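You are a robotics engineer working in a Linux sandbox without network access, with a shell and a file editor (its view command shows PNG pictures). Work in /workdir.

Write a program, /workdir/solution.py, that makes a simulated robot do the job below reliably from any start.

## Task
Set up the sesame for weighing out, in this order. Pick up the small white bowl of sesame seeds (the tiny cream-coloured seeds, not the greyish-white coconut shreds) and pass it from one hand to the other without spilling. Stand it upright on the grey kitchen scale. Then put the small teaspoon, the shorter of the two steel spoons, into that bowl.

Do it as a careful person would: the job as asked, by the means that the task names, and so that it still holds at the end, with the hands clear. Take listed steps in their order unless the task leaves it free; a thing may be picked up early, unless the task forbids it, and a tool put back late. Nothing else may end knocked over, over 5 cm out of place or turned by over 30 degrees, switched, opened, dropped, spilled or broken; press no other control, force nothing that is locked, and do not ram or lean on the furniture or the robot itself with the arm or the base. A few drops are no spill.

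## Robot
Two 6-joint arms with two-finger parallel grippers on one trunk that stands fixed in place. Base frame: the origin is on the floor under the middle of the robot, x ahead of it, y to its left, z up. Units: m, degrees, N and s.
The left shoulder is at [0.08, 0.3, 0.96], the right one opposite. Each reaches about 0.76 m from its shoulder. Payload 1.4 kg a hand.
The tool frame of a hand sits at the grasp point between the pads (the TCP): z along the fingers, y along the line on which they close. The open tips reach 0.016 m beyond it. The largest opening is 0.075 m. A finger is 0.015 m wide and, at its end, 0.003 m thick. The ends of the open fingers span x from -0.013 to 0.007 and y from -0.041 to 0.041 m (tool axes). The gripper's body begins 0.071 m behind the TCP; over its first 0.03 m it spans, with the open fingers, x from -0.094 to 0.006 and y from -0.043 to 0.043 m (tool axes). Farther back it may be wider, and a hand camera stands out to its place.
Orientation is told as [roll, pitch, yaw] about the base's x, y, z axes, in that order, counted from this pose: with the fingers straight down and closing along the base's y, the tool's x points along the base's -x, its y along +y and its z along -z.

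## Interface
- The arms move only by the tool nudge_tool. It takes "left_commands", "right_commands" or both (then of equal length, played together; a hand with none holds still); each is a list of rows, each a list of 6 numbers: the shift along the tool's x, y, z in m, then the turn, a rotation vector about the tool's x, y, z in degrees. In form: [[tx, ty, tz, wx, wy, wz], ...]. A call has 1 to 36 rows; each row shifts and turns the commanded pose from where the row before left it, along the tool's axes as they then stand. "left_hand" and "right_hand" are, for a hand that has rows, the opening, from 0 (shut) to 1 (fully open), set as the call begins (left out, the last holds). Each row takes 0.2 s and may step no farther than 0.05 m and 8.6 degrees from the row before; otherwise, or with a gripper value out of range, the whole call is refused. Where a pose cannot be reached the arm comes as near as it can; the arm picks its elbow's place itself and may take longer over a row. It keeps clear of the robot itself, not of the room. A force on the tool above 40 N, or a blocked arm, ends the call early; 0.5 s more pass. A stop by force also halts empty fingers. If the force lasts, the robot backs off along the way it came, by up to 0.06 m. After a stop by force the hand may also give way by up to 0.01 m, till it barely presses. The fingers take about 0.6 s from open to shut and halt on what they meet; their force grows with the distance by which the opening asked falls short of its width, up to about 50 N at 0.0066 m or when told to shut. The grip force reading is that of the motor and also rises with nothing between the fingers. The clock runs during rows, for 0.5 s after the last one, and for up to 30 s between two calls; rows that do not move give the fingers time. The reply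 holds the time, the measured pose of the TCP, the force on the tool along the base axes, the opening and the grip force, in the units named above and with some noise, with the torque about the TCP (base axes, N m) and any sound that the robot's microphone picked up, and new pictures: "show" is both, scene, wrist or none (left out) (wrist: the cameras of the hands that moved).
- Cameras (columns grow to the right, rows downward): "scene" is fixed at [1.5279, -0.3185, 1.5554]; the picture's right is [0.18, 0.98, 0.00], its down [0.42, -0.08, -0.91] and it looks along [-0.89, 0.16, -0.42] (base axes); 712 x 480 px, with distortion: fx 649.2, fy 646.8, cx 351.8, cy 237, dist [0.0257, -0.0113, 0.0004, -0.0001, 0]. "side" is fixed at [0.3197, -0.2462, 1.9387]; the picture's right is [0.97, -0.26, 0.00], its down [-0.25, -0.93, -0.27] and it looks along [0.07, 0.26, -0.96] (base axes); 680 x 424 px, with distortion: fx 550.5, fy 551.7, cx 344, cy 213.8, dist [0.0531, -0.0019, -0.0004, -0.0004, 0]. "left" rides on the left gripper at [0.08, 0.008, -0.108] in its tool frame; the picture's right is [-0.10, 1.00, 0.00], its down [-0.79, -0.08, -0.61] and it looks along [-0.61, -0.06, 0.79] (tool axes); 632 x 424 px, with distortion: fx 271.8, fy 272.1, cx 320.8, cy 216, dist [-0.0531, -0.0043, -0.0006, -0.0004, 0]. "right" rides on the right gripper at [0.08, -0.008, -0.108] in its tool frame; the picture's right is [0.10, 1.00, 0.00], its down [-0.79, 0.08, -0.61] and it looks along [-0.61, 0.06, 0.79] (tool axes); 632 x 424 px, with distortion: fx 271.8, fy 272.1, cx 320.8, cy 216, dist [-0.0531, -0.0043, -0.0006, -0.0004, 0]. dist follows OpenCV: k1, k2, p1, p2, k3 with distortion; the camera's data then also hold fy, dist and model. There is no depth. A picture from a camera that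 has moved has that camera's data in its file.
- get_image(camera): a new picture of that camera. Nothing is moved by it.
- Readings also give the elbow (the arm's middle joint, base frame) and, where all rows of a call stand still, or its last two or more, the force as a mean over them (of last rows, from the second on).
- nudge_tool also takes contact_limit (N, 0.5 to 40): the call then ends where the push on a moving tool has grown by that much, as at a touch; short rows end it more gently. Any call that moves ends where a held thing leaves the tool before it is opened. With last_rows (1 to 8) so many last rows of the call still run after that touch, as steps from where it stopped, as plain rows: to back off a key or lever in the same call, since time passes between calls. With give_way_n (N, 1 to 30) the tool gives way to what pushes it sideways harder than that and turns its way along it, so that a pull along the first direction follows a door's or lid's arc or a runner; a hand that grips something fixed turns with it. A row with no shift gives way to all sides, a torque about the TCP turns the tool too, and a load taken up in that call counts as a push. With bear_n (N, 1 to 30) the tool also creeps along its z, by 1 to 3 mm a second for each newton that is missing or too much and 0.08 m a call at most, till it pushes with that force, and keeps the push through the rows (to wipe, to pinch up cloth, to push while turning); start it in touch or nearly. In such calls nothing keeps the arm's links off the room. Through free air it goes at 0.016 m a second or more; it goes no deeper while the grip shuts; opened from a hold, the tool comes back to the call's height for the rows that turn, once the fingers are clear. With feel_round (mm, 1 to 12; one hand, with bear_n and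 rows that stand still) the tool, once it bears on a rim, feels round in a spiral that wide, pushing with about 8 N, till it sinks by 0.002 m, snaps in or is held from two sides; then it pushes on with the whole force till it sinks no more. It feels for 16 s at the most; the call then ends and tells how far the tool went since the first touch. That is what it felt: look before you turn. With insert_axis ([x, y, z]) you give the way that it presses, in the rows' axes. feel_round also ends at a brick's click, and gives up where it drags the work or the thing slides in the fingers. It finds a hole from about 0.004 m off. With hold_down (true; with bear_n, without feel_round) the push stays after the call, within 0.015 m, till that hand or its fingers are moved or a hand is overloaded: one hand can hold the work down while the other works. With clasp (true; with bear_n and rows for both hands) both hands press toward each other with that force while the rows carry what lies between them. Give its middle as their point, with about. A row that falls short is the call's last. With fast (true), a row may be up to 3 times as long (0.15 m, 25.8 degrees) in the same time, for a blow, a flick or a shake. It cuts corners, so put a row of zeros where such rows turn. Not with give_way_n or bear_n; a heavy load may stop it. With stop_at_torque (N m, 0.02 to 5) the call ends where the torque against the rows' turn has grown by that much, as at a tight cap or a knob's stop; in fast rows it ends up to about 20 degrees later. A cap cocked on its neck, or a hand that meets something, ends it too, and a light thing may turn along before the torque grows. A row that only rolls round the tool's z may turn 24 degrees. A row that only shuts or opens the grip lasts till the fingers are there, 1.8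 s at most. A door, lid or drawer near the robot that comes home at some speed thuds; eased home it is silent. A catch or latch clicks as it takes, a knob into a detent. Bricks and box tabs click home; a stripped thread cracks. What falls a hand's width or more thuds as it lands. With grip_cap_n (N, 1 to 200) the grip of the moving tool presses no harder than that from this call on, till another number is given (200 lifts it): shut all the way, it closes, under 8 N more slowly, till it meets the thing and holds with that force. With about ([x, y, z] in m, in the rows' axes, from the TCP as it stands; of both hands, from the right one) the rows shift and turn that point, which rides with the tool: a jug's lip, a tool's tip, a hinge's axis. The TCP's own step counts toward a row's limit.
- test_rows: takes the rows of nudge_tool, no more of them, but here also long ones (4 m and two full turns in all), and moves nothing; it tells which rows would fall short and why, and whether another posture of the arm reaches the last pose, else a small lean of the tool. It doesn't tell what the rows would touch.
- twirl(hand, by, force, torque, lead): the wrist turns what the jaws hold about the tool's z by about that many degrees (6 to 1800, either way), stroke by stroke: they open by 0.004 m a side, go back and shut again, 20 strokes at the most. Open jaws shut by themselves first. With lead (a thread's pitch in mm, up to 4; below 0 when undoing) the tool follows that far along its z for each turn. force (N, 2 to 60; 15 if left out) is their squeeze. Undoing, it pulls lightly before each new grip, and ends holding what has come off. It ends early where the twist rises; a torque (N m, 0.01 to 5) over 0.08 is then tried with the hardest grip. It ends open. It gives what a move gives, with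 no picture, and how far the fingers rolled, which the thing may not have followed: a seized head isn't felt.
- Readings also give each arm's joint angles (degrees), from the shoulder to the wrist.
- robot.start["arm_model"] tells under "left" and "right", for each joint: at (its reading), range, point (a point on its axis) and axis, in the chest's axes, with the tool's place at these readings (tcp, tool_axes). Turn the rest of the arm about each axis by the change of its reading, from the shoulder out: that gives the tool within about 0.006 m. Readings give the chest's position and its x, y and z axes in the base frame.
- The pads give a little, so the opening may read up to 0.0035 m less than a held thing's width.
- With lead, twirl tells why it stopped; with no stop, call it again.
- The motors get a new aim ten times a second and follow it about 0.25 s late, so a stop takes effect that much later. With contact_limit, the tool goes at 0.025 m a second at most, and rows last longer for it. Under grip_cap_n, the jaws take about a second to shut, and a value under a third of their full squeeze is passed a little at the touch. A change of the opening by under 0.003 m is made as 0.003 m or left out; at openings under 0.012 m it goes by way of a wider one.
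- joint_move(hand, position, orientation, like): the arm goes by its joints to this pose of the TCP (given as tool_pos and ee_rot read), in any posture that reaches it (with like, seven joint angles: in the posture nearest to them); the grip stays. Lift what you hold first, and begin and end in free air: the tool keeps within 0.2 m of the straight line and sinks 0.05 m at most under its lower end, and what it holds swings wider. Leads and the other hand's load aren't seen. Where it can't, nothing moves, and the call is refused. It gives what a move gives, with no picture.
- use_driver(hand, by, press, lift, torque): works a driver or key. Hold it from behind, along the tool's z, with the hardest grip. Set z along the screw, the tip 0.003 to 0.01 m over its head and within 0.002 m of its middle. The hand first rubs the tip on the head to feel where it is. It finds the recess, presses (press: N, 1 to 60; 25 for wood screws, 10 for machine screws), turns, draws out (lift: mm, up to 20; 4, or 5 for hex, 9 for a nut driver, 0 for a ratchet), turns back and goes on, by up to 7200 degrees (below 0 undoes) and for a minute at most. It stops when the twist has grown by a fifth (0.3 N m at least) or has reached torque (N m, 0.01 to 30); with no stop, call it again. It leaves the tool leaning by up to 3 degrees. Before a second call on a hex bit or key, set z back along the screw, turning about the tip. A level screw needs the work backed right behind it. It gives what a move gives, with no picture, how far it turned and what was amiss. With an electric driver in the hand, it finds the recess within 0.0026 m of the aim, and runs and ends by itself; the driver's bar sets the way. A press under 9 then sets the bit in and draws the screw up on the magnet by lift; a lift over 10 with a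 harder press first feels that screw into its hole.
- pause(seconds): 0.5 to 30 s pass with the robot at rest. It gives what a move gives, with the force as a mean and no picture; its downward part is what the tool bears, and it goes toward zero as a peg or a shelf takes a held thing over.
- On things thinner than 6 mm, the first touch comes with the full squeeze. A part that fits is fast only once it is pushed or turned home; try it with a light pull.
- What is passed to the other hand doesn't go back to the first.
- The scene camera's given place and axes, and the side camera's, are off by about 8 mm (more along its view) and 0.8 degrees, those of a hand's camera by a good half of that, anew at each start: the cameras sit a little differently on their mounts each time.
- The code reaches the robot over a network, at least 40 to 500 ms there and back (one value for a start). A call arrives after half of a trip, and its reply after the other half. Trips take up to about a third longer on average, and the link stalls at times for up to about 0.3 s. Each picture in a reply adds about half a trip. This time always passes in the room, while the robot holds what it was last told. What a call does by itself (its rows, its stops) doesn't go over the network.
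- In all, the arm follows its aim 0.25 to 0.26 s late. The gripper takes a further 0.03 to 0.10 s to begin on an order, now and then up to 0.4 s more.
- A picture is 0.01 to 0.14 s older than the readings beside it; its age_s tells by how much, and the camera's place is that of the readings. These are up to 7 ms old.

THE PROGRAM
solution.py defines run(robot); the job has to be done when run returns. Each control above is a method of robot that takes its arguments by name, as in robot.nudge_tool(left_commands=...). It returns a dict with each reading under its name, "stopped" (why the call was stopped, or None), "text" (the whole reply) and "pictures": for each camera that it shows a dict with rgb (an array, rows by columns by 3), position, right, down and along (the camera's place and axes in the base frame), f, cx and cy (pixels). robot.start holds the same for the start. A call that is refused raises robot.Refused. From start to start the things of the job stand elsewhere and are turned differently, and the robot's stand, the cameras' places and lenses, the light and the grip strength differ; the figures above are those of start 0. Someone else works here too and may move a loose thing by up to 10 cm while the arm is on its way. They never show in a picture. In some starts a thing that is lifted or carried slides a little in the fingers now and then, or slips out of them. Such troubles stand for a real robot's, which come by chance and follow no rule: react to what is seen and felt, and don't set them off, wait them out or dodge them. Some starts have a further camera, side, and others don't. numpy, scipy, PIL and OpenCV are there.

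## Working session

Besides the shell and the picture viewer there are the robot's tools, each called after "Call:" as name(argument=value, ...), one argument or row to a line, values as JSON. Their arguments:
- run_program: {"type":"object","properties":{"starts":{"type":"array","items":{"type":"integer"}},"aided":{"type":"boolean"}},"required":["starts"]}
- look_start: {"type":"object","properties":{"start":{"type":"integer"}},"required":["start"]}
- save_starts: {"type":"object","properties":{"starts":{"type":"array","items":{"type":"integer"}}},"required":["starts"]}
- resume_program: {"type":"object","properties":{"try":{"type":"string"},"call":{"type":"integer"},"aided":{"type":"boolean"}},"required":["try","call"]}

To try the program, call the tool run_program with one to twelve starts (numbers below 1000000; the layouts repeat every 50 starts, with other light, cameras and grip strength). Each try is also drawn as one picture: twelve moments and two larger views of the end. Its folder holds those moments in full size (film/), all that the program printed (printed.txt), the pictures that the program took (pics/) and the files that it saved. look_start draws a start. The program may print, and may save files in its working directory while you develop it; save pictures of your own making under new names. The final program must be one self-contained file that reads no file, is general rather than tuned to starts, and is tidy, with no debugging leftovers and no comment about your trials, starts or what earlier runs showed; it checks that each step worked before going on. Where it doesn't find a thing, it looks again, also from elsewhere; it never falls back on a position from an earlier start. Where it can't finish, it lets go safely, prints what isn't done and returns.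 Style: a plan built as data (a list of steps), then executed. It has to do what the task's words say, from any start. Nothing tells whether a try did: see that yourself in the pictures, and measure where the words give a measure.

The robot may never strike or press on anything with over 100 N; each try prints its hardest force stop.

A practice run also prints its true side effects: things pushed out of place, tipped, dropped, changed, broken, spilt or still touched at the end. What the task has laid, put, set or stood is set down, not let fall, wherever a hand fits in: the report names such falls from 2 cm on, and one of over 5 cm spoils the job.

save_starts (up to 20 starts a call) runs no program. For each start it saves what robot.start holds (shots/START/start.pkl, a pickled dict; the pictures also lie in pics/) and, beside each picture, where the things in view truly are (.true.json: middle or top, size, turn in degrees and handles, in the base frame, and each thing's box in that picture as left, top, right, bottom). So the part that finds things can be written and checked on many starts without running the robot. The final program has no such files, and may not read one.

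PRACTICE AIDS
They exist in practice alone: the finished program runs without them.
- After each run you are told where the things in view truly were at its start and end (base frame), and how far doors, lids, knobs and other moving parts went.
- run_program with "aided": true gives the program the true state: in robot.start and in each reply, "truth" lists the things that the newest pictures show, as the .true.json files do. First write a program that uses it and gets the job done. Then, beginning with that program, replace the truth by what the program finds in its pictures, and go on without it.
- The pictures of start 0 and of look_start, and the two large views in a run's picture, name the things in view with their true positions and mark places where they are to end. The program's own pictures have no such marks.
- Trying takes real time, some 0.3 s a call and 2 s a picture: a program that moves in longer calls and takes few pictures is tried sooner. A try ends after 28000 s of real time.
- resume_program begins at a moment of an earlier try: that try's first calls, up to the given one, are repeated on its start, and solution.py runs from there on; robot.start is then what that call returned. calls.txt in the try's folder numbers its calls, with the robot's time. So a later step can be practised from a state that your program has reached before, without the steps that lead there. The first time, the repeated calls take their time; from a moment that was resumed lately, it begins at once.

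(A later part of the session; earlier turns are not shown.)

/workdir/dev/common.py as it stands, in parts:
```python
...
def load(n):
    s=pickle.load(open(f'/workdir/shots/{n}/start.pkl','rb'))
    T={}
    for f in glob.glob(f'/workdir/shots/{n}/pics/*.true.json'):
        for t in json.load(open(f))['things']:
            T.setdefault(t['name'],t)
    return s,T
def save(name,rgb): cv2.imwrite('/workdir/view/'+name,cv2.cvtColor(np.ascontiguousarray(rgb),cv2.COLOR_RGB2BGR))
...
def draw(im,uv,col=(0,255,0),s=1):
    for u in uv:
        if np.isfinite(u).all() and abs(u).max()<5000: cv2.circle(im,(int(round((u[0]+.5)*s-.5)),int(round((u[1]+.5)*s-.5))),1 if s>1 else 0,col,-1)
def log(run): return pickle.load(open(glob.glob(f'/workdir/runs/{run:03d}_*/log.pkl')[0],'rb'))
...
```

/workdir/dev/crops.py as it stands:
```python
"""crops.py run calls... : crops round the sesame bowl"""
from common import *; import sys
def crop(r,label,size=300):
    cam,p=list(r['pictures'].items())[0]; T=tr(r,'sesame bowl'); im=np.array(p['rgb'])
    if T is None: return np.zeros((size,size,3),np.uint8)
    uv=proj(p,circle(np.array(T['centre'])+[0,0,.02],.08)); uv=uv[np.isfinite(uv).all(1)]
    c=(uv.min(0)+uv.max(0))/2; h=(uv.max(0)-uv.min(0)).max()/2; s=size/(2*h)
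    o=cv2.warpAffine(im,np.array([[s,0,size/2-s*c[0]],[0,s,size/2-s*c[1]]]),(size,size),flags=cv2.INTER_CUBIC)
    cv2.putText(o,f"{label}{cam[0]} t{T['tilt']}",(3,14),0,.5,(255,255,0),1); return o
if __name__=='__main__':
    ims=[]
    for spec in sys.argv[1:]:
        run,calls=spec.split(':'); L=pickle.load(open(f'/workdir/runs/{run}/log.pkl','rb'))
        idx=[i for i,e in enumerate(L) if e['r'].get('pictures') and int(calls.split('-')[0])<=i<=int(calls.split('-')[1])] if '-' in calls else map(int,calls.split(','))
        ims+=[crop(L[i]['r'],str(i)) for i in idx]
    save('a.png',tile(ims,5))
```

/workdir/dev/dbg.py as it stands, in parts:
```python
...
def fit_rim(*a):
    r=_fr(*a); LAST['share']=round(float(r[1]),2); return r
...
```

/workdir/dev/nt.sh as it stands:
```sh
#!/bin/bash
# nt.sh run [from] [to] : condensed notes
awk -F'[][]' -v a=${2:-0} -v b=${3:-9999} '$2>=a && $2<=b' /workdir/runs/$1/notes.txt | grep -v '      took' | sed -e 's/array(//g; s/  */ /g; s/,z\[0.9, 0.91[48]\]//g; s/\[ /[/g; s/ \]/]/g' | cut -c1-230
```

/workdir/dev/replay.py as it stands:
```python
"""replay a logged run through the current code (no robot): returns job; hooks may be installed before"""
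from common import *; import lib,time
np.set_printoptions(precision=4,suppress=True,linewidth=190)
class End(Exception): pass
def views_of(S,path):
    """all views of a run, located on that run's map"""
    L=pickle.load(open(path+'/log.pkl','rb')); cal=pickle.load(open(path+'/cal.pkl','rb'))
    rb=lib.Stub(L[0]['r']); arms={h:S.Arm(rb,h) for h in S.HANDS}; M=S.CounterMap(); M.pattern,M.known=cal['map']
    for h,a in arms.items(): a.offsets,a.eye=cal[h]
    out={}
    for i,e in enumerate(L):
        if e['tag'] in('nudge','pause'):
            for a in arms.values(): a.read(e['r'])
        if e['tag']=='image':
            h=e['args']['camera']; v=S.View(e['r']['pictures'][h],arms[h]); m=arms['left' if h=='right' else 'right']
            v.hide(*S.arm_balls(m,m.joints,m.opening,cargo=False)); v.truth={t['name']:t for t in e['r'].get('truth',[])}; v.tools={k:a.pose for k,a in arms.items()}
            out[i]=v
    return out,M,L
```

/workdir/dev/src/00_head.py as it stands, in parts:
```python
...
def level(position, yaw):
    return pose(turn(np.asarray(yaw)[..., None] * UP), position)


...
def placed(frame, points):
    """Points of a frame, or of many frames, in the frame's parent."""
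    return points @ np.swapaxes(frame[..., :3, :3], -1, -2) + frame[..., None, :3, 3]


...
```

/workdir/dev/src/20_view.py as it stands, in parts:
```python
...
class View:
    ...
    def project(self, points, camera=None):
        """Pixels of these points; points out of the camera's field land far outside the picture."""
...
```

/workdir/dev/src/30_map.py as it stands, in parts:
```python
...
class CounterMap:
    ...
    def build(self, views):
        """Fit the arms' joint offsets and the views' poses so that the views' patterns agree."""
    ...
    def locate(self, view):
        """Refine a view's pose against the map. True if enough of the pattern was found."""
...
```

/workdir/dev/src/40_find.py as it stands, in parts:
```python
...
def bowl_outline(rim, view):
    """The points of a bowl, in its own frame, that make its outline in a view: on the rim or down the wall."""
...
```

```bash
cd /workdir && dev/nt.sh 015_start5 38 75 | grep -v truth | cut -c1-140; echo; dev/nt.sh 015_start6 72 100 | cut -c1-140 | grep -v 'travel'; cd dev; python crops.py 015_start6:42-70
```

```text
[38] note scale ([0.46 , -0.093, 0.918]), 96)
[38] note bowl ([0.685 , 0.012 , 0.9485]), 0)
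[38] note spoon ([0.4431, 0.1257, 0.9]), -94)
[38] ===== pick up the bowl t 73.5
[39] travel l p=[0.6191 -0.0092 0.9833] q=[27 53 40 40 71 -50] F=[-7.7, 3.2, -4.0] o=0.0281
[41] look left True drift [1.5 3.8 -1.6] [0.5 -0.1 0.3] bowl=[0.687, 0.014, 0.925],y-90.0,t0,z[0.9, 0.949] scale=[0.463, -0.092, 0.909],y97.
[41] see_bowl False 0.58 [0.685 0.012 0.9485] tilt [0. 0.]
[41] RAISED Trouble('the bowl is not where it was') 
[43] ===== find the sesame bowl t 101.3
[44] travel l p=[0.3688 0.3838 1.113] q=[-15 0 75 76 90 0] F=[3.3, 0.0, 3.6] o=0.0281
[45] travel l p=[0.5496 0.0551 1.155] q=[37 31 46 59 109 -103] F=[-4.5, 3.7, -4.4] o=0.075
[47] look left True drift [0. 0.2 -1.2] [0.3 -0. -0.1] bowl=[0.687, 0.014, 0.925],y-90.0,t0,z[0.9, 0.949] scale=[0.463, -0.092, 0.909],y97.0
[47] note bowl ([0.685 , 0.012 , 0.9485]), 0)
[47] ===== pick up the bowl t 117.2
[48] travel l p=[0.6172 -0.0096 0.9856] q=[27 52 40 39 71 -50] F=[-0.1, -0.3, 0.9] o=0.0281
[50] look left True drift [0. 0.9 -1.6] [0.4 0. -0.1] bowl=[0.687, 0.014, 0.925],y-90.0,t0,z[0.9, 0.949] scale=[0.463, -0.092, 0.909],y97.0,
[50] see_bowl False 0.57 [0.685 0.012 0.9485] tilt [0. 0.]
[50] RAISED Trouble('the bowl is not where it was') 
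[52] ===== find the sesame bowl t 127.2
[53] travel l p=[0.3688 0.3832 1.113] q=[-15 0 75 76 90 0] F=[4.1, 1.1, 4.4] o=0.0281
[54] travel l p=[0.5475 0.0566 1.1539] q=[37 30 48 58 109 -103] F=[-4.3, 4.0, -3.8] o=0.0747
[56] look left True drift [0.4 0.4 -1.1] [0.2 0.1 -0.1] bowl=[0.687, 0.014, 0.925],y-90.0,t0,z[0.9, 0.949] scale=[0.463, -0.092, 0.909],y97.
[56] note bowl ([0.685 , 0.012 , 0.9485]), 0)
[56] ===== pick up the bowl t 143.0
[57] travel l p=[0.6202 -0.0151 0.9886] q=[28 53 39 39 76 -45] F=[0.9, -0.9, 1.5] o=0.0279
[59] look left True drift [0.1 0.5 -2.] [0.4 0.1 -0.1] bowl=[0.687, 0.014, 0.925],y-90.0,t0,z[0.9, 0.949] scale=[0.463, -0.092, 0.909],y97.0
[59] see_bowl True 0.71 [0.6866 0.0088 0.9485] tilt [0. 0.]
[60] glide l p=[0.639 -0.0093 0.9367] q=[27 58 41 33 75 -46] F=[-4.6, 1.2, 1.3] o=0.0279 err=[1.8 -1. -0.] [-0.2 -0.1 -0.]
[61] settle l p=[0.6398 -0.0093 0.9373] q=[27 58 41 33 74 -46] F=[-2.8, 1.1, 0.9] o=0.0279 err=[1. -1. -0.6] [-0.1 0. 0.1]
[62] grip 0.0 l p=[0.6403 -0.0084 0.935] q=[27 58 40 33 75 -46] F=[-2.5, 1.0, 0.3] o=0.0055
[63] glide l p=[0.6232 -0.0159 0.9624] q=[28 56 37 39 76 -45] F=[5.6, -3.3, -2.2] o=0.0055 err=[0.4 -1.6 14.3] [-0.6 -1.5 -0.2]
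[67] settle l p=[0.6212 -0.0161 0.9746] q=[28 55 38 39 76 -45] F=[-3.4, 1.6, -2.8] o=0.0055 err=[2.4 -1.4 2.1] [-0.4 -0.5 0.1]
[68] ===== pass the bowl to the other hand t 166.7
[69] glide l p=[0.4365 -0.0353 0.9708] q=[32 29 79 45 46 -87] F=[6.0, -2.2, -1.7] o=0.0055 err=[-0.5 -1.9 5.9] [-0.6 -0.5 -0.3]
[71] settle l p=[0.435 -0.0356 0.9759] q=[32 28 79 46 46 -87] F=[3.0, -0.7, -3.8] o=0.0055 err=[1. -1.6 0.8] [-0.4 -0.2 -0.1]
[72] travel r p=[0.5128 -0.1259 1.0256] q=[11 38 48 68 60 -5] F=[-4.0, -1.6, -0.5] o=0.0283
[74] look right True drift [1.6 -1.9 1.1] [-0. 0.1 -0.5] bowl=[0.483, -0.055, 0.966],y-145.0,t3,z[0.938, 0.994] scale=[0.463, -0.092, 0.909]
[75] see_bowl True 0.99 [0.4785 -0.0558 0.9918] tilt [-2.2 -0.6]

[72] look left True drift [-2.3 2.3 -2.1] [0.1 -0.1 -0.1] bowl=[0.454, -0.11, 0.965],y-143.0,t2,z[0.939, 0.992] scale=[0.455, -0.115, 0.909]
[73] see_bowl True 0.9 [0.4464 -0.1035 0.9893] tilt [0.7 -2.8]
[73] note scale ([0.448, -0.105, 0.918]), 60)
[74] truth bowl=[0.452, -0.117, 0.95],y-143.0,t2,z[0.924, 0.977] scale=
[74] glide r p=[0.4524 -0.1575 0.9626] q=[11 16 95 40 68 6] F=[2.5, 0.5, -1.2] o=0.0037 err=[1.2 1.6 0.9] [0.1 -0.7 -0.3]
[74] settle r p=[0.4524 -0.1575 0.9626] q=[11 16 95 40 68 6] F=[2.5, 0.5, -1.2] o=0.0037 err=[1.2 1.6 0.9] [0.1 -0.7 -0.3]
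[75] truth bowl=[0.453, -0.116, 0.944],y-143.0,t1,z[0.917, 0.97] scale=
[75] glide r p=[0.4525 -0.1574 0.9561] q=[11 16 97 38 67 6] F=[3.2, -0.3, 0.5] o=0.0037 err=[1.1 1.5 -1.5] [-0.1 -0.4 -0.2]
[76] truth bowl=[0.453, -0.116, 0.943],y-144.0,t1,z[0.917, 0.969] scale
[76] glide r p=[0.4526 -0.1567 0.9544] q=[11 16 98 37 68 6] F=[1.4, -0.8, -0.3] o=0.0037 err=[1. 0.8 0.1] [-0.2 -0.3 -0.1]
[76] note bowl ([0.445 , -0.105 , 0.9665]), -38)
[78] grip 0.022 r p=[0.4521 -0.1571 0.9542] q=[11 15 98 38 68 7] F=[1.0, 0.3, -0.7] o=0.0217
[79] glide r p=[0.4553 -0.1778 0.9965] q=[8 15 88 49 66 3] F=[0.3, 0.8, -2.4] o=0.0217 err=[0.7 -0.2 2.9] [0.1 -0. -0.1]
[81] look left True drift [-2.4 2.5 -2.5] [0.1 -0.1 -0.1] bowl=[0.453, -0.116, 0.943],y-144.0,t0,z[0.918, 0.967] scale=[0.455, -0.115, 0.909
[81] see_bowl True 0.99 [0.4448 -0.1079 0.9665] tilt [0. 0.]
[81] ===== pick up the teaspoon t 205.1
[85] look left True drift [-0.5 -2.6 -0.5] [-0.1 0.1 -0.2] bowl=[0.453, -0.116, 0.943],y-144.0,t0,z[0.918, 0.967] scale=[0.455, -0.115, 0.90
[85] see_spoon TROUBLE the spoon is not where it was
[85] RAISED Trouble('the spoon is not where it was') 
[87] ===== find the teaspoon t 221.4
[91] look left True drift [-2.2 0.4 -1.2] [-0.4 -0.1 0.1] bowl=[0.453, -0.116, 0.943],y-144.0,t0,z[0.918, 0.967] scale=[0.455, -0.115, 0.909
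[91] note spoon ([0.55 , 0.0941, 0.9]), -12)
[91] ===== pick up the teaspoon t 232.2
[94] look left True drift [0.8 0.6 -0.3] [0.1 0.1 0.1] bowl=[0.453, -0.116, 0.943],y-144.0,t0,z[0.918, 0.967] scale=[0.455, -0.115, 0.909],y
[94] note spoon ([0.5521, 0.0935, 0.9]), -12)
[94] see_spoon 0.87
[95] glide l p=[0.5296 0.0998 0.9358] q=[24 37 68 46 96 11] F=[5.1, -2.1, 2.0] o=0.0201 err=[-0.3 -1.5 1.3] [-0.1 -0.4 -0.]
[97] look left True drift [1.6 0.3 -1.3] [0.1 0.1 0.2] bowl=[0.453, -0.116, 0.943],y-144.0,t0,z[0.918, 0.967] scale=[0.455, -0.115, 0.909],y
[98] glide l p=[0.5293 0.0994 0.9168] q=[24 37 72 42 96 11] F=[6.6, -2.4, 3.3] o=0.0199 err=[-0.1 -1.1 0.3] [-0. -0.2 -0.1]
[98] settle l p=[0.5293 0.0994 0.9168] q=[24 37 72 42 96 11] F=[6.6, -2.4, 3.3] o=0.0199 err=[-0.1 -1.1 0.3] [-0. -0.2 -0.1]
[99] grip 0.0 l p=[0.529 0.0991 0.9166] q=[24 37 73 41 96 11] F=[2.0, -0.9, 0.0] o=0.0056
```

View /workdir/view/a.png

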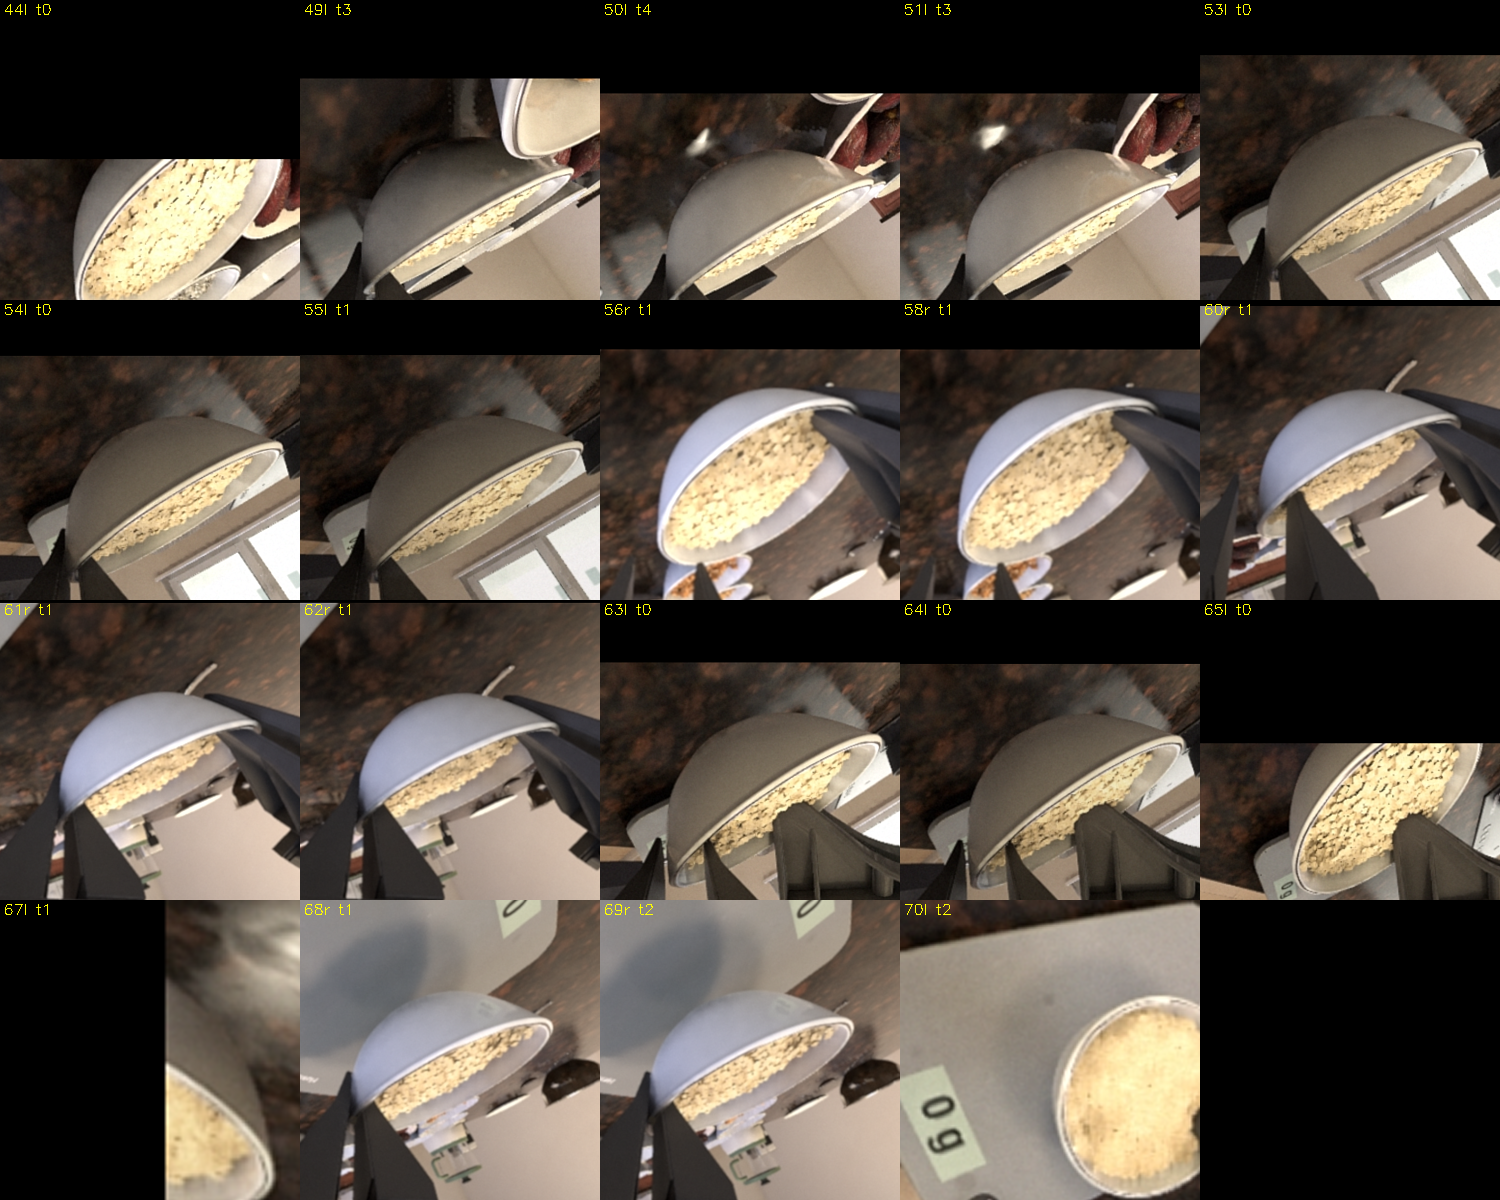

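```bash
cd /workdir/dev && cat > t27.py <<'EOF'
from replay import *; import sys
S=lib.build(); ims=[]
V,M,L=views_of(S,'/workdir/runs/015_start5')
for i in (41,59):
    v=V[i]; M.locate(v); rim,sh=S.fit_rim(v,S.level([.685,.012,.9485],0.),S.STANDING,.008); print(i,sh,rim[:3,3])
    im=v.rgb.copy(); im[~v.free]//=2; draw(im,v.project(S.placed(rim,S.bowl_outline(rim,v)))); ims.append(im)
import crops
row=[]
for n in (4,5,6,9):
    L=pickle.load(open(f'/workdir/runs/015_start{n}/log.pkl','rb')); i=[i for i,e in enumerate(L) if e['tag']=='image'][-1]; row.append(crops.crop(L[i]['r'],str(n),316))
save('a.png',np.vstack([np.hstack(ims),np.hstack(row)]))
EOF
python t27.py; python held.py 015_start4 015_start5 015_start6 015_start9; grep -h spoon_in_bowl ../runs/015*/notes.txt
```

```text
41 0.578125 [0.6865 0.0077 0.9485]
59 0.7068965517241379 [0.6866 0.0088 0.9485]
015_start4    53 l flip -1 lean  34 r 49.2 z -10.8 daz*flip  -0.3 wall lean 24.5 normal az in bowl 286 share 1.00
015_start4    72 r flip -1 lean  32 r 48.7 z -13.2 daz*flip  -4.2 wall lean 23.3 normal az in bowl 53 share 0.96
015_start5    74 l flip -1 lean  47 r 48.5 z -11.8 daz*flip   5.7 wall lean 23.3 normal az in bowl 295 share 0.96
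015_start5    94 r flip -1 lean  30 r 48.8 z -12.7 daz*flip  -5.3 wall lean 22.7 normal az in bowl 86 share 0.98
015_start6    58 l flip -1 lean  40 r 53.4 z -10.8 daz*flip   0.6 wall lean 24.5 normal az in bowl 294 share 0.97
015_start6    72 r flip -1 lean  29 r 49.4 z -10.8 daz*flip  -7.4 wall lean 22.5 normal az in bowl 70 share 0.92
015_start9    55 l flip +1 lean  10 r 47.4 z -12.9 daz*flip -10.1 wall lean 25.7 normal az in bowl 200 share 0.99
015_start9    72 r flip -1 lean  16 r 57.9 z -15.3 daz*flip  -2.3 wall lean 15.5 normal az in bowl 19 share 0.81
[110] spoon_in_bowl 0.85
[137] spoon_in_bowl 0.8
[118] spoon_in_bowl 0.82
[137] spoon_in_bowl 0.67
```

View /workdir/view/a.png

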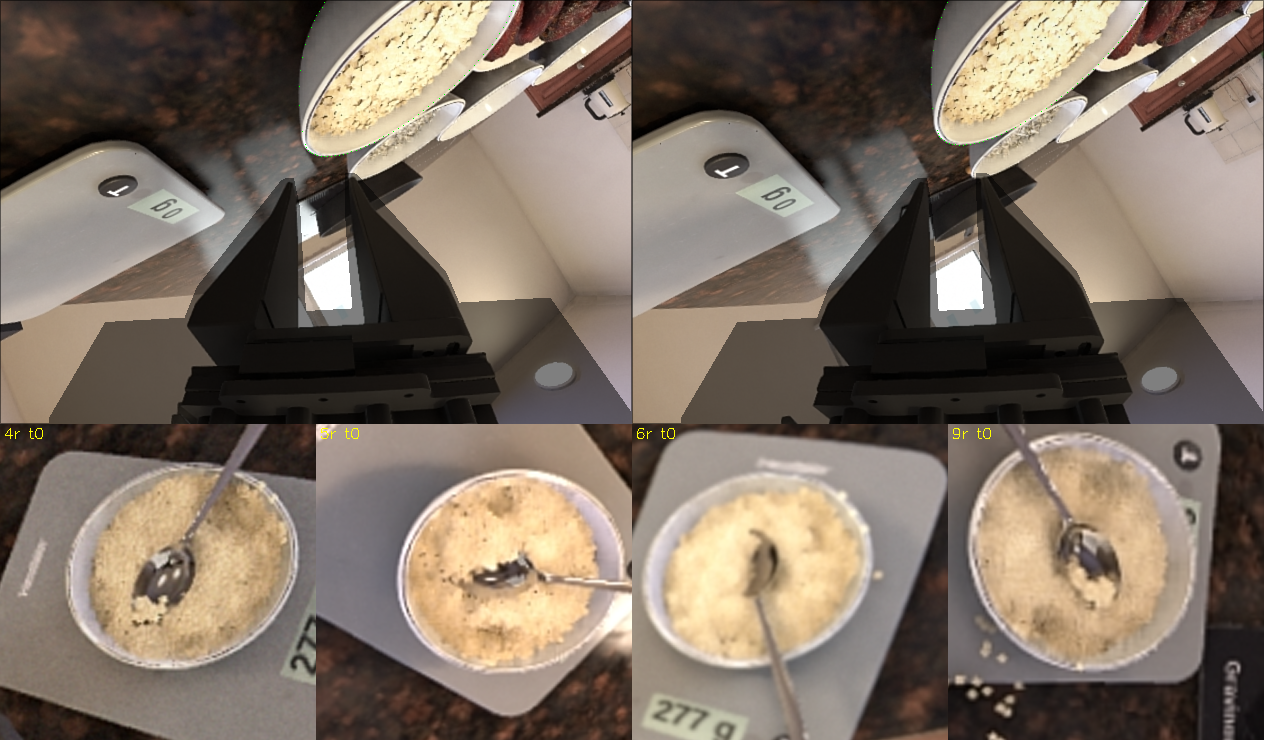

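```bash
cd /workdir && dev/nt.sh 015_start9 38 86 | sed 's/ scale=.*//; s/ q=\[[^]]*\]//' | cut -c1-150; cd dev; python crops.py 015_start9:45,46,48,50,55,58,60,61,62,63,64,65,68,72,84
```

```text
[38] note scale ([0.553, -0.231, 0.918]), 87)
[38] note bowl ([0.5935, -0.042 , 0.9485]), 0)
[38] note spoon ([0.5612, 0.1048, 0.9]), -41)
[38] ===== pick up the bowl t 90.9
[39] travel l p=[0.531 -0.0054 0.9848] F=[-3.9, 2.8, -0.7] o=0.0276
[41] look left True drift [1.4 2. -1.] [0.2 0.1 -0.] bowl=[0.59, -0.051, 0.925],y-60.0,t0,z[0.9, 0.949]
[41] see_bowl True 1.0 [0.5946 -0.0418 0.9485] tilt [0. 0.]
[42] glide l p=[0.5494 -0.0158 0.9378] F=[-7.0, 3.9, -2.5] o=0.0276 err=[0.9 -1.8 -1.] [-0.1 -0. -0.1]
[45] settle l p=[0.5503 -0.0179 0.9348] F=[-5.0, 4.6, -2.6] o=0.0276 err=[-0. 0.3 2.] [-0.1 -0.1 -0.]
[46] truth bowl=[0.59, -0.052, 0.925],y-61.0,t1,z[0.899, 0.951]
[46] grip 0.0 l p=[0.5524 -0.0186 0.9359] F=[6.4, -3.8, 2.1] o=0.0051
[47] truth bowl=[0.572, -0.043, 0.956],y-61.0,t2,z[0.929, 0.982]
[47] glide l p=[0.5347 -0.0089 0.9687] F=[5.3, -2.9, -1.9] o=0.0051 err=[-0.8 0.3 8.1] [-0.2 -0.7 -0.1]
[48] truth bowl=[0.57, -0.042, 0.96],y-61.0,t2,z[0.933, 0.986]
[49] truth bowl=[0.571, -0.043, 0.965],y-62.0,t2,z[0.939, 0.992]
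[49] settle l p=[0.5344 -0.0084 0.9778] F=[6.5, -5.1, -0.9] o=0.0051 err=[-0.5 -0.3 -1.1] [-0.3 0.3 0.2]
[50] ===== pass the bowl to the other hand t 136.2
[51] truth bowl=[0.474, -0.005, 0.961],y-111.0,t2,z[0.934, 0.987] scale
[51] glide l p=[0.4702 0.0506 0.9727] F=[3.1, -1.7, -1.5] o=0.0051 err=[0.1 -1.1 4.] [-0.6 -0.1 -0.2]
[52] truth bowl=[0.474, -0.005, 0.966],y-112.0,t2,z[0.94, 0.993]
[52] settle l p=[0.4704 0.0503 0.9778] F=[-1.8, 1.1, -4.6] o=0.0051 err=[-0.1 -0.7 -1.1] [-0.2 0.2 0.2]
[53] truth bowl=[0.474, -0.005, 0.967],y-111.0,t2,z[0.94, 0.993]
[53] travel r p=[0.467 -0.0719 1.0236] F=[-3.8, -1.8, -2.9] o=0.0282
[55] look right True drift [1.5 -2.2 -0.4] [-0.1 -0. -0.1] bowl=[0.474, -0.005, 0.967],y-111.0,t2,z[0.94, 0.993]
[56] see_bowl True 0.99 [0.4771 0.0014 0.9917] tilt [-0.4 -0.5]
[57] truth bowl=[0.474, -0.005, 0.967],y-111.0,t2,z[0.941, 0.994] scale
[57] glide r p=[0.4676 -0.0492 0.9812] F=[0.2, 0.4, 1.9] o=0.0282 err=[1.1 1.3 -1.8] [-0.2 0.2 -0.1]
[58] truth bowl=[0.474, -0.005, 0.967],y-111.0,t2,z[0.941, 0.994] scale
[59] truth bowl=[0.474, -0.005, 0.967],y-111.0,t2,z[0.941, 0.994] scale
[60] truth bowl=[0.474, -0.005, 0.968],y-111.0,t2,z[0.941, 0.994] scale
[60] settle r p=[0.4697 -0.0476 0.9804] F=[-3.5, -1.6, -2.8] o=0.0282 err=[-0.9 -0.4 -0.9] [0.1 0. 0.2]
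[61] truth bowl=[0.475, -0.004, 0.968],y-111.0,t2,z[0.942, 0.994] scale
[61] grip 0.0 r p=[0.4702 -0.0478 0.9806] F=[-0.2, -1.4, 0.3] o=0.0042
[62] truth bowl=[0.475, -0.005, 0.969],y-111.0,t1,z[0.943, 0.995] scale
[63] truth bowl=[0.475, -0.005, 0.969],y-111.0,t1,z[0.943, 0.994] scale
[64] truth bowl=[0.475, -0.005, 0.969],y-111.0,t1,z[0.943, 0.994] scale
[64] grip 0.022 l p=[0.4705 0.0496 0.9827] F=[0.4, 0.0, -2.3] o=0.0222
[65] truth bowl=[0.475, -0.005, 0.968],y-111.0,t1,z[0.943, 0.994] scale
[65] glide l p=[0.4676 0.0709 1.0312] F=[-7.8, 0.8, -4.2] o=0.0222 err=[-0.2 -0.1 -3.3] [0.3 0.4 0.1]
[66] ===== stand the bowl on the scale t 177.0
[67] truth bowl=[0.475, -0.004, 0.968],y-111.0,t1,z[0.943, 0.994] scale
[67] travel l p=[0.3678 0.3825 1.114] F=[3.5, 0.4, 2.1] o=0.0222
[68] truth bowl=[0.541, -0.236, 0.96],y-131.0,t1,z[0.934, 0.985]
[68] glide r p=[0.5249 -0.2749 0.9735] F=[-3.3, 1.7, -4.1] o=0.0042 err=[2.1 1. 3.2] [0.5 -0.4 -0.2]
[69] truth bowl=[0.542, -0.237, 0.961],y-131.0,t0,z[0.936, 0.986] scale
[69] settle r p=[0.5259 -0.2749 0.9751] F=[-4.7, 0.7, -4.4] o=0.0042 err=[1.1 1. 1.6] [0.1 -0.6 0.2]
[70] truth bowl=[0.542, -0.237, 0.962],y-131.0,t0,z[0.937, 0.986] scale
[70] travel l p=[0.4493 -0.1335 1.1961] F=[-0.8, 2.7, -0.7] o=0.075
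[72] look left True drift [-0.1 0.7 -4.6] [0.8 0.1 -0.3] bowl=[0.542, -0.237, 0.962],y-131.0,t0,z[0.937, 0.987]
[73] see_bowl True 0.79 [0.5478 -0.2239 0.9992] tilt [-2. -9.2]
[73] note scale ([0.553, -0.231, 0.918]), 87)
[74] truth bowl=[0.546, -0.248, 0.945],y-131.0,t8,z[0.91, 0.981]
[74] glide r p=[0.5305 -0.2827 0.9654] F=[-7.2, 0.2, 0.5] o=0.0042 err=[0.5 -2.5 -5.2] [-0.9 0.4 -0.5]
[75] truth bowl=[0.546, -0.248, 0.945],y-131.0,t8,z[0.91, 0.981]
[76] truth bowl=[0.546, -0.248, 0.945],y-131.0,t8,z[0.91, 0.981]
[77] truth bowl=[0.546, -0.248, 0.945],y-131.0,t8,z[0.91, 0.981]
[78] truth bowl=[0.547, -0.248, 0.945],y-131.0,t8,z[0.91, 0.98]
[78] settle r p=[0.5317 -0.2832 0.9641] F=[-0.2, -0.3, 4.2] o=0.0042 err=[-0.6 -2. -3.8] [-0.5 0.5 -0.]
[79] truth bowl=[0.551, -0.247, 0.945],y-130.0,t7,z[0.911, 0.979] scale
[79] glide r p=[0.5353 -0.2823 0.9622] F=[0.8, -0.7, 6.2] o=0.0042 err=[-4.3 -2.9 -10.9] [-1.1 1.6 -0.2]
[80] truth bowl=[0.551, -0.247, 0.945],y-130.0,t6,z[0.911, 0.978] scale
[80] glide r p=[0.5355 -0.2825 0.9613] F=[5.8, -1.9, 9.7] o=0.0042 err=[-4.5 -2.7 -10.1] [-1.1 1.9 -0.1]
[80] note bowl ([0.553 , -0.231 , 0.9665]), -72)
[82] grip 0.022 r p=[0.5357 -0.2863 0.9492] F=[2.0, -0.4, 1.0] o=0.0222
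[83] glide r p=[0.5284 -0.3082 0.9886] F=[2.2, 0.8, -0.1] o=0.0222 err=[-1.5 2.5 5.9] [1. -0.5 0.1]
[85] look left True drift [-0.8 0.3 -4.7] [0.8 0. -0.3] bowl=[0.551, -0.251, 0.943],y-131.0,t0,z[0.918, 0.967]
[85] see_bowl True 0.99 [0.5584 -0.2429 0.9665] tilt [0. 0.]
[85] ===== pick up the teaspoon t 228.7
[86] travel r p=[0.3672 -0.3844 1.112] F=[-0.4, 2.2, -2.1] o=0.0222Traceback (most recent call last):
  File "/workdir/dev/crops.py", line 15, in <module>
    ims+=[crop(L[i]['r'],str(i)) for i in idx]
          ~~~~^^^^^^^^^^^^^^^^^^
  File "/workdir/dev/crops.py", line 4, in crop
    cam,p=list(r['pictures'].items())[0]; T=tr(r,'sesame bowl'); im=np.array(p['rgb'])
          ~~~~~~~~~~~~~~~~~~~~~~~~~~~^^^
IndexError: list index out of range
```

View /workdir/view/a.png

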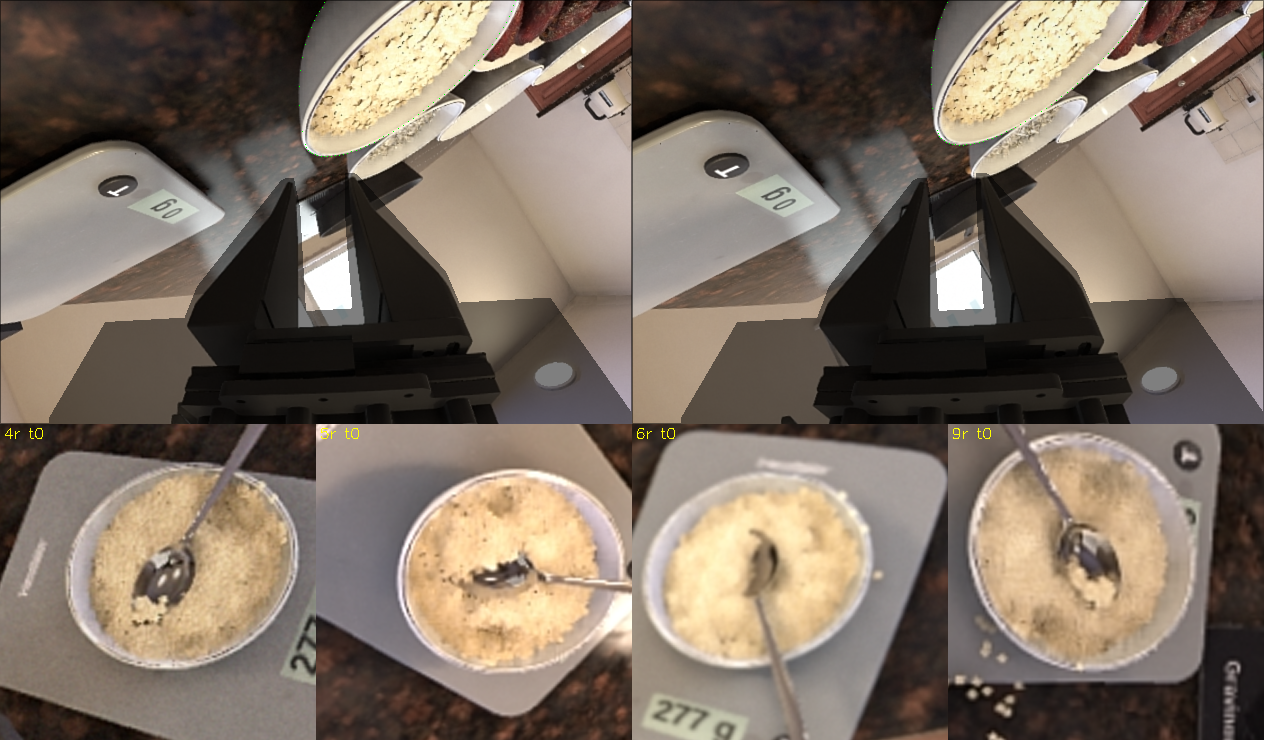

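```bash
cd /workdir/dev && cat > t27.py <<'EOF'
from replay import *; import sys
S=lib.build(); ims=[]
V,M,L=views_of(S,'/workdir/runs/015_start9')
v=V[72]; M.locate(v)
for c in ([.553-.001,-.231-.001,.9885-.0016],[.547,-.229,.987]):
    rim0=S.level(c,0.); rim,sh=S.fit_rim(v,rim0,S.IN_HAND,.012); print(sh,rim[:3,3],np.degrees(rim[:2,2]))
    im=v.rgb.copy(); im[~v.free]//=2; u=v.project(rim[None,:3,3])[0].astype(int); s=4; x0,y0=max(u[0]-90,0),max(u[1]-90,0)
    im=cv2.resize(im[y0:y0+180,x0:x0+180],None,fx=s,fy=s,interpolation=cv2.INTER_CUBIC)
    draw(im,v.project(S.placed(rim,S.bowl_outline(rim,v)))-[x0,y0],s=s); draw(im,v.project(S.placed(rim0,S.bowl_outline(rim0,v)))-[x0,y0],(255,0,0),s=s); ims.append(im)
save('a.png',np.hstack(ims))
EOF
python t27.py
```

```text
0.7848101265822784 [ 0.5478 -0.224   0.9987] [-1.9446 -8.7553]
0.9113924050632911 [ 0.5494 -0.2289  0.9873] [ 1.0969 -0.7887]
```

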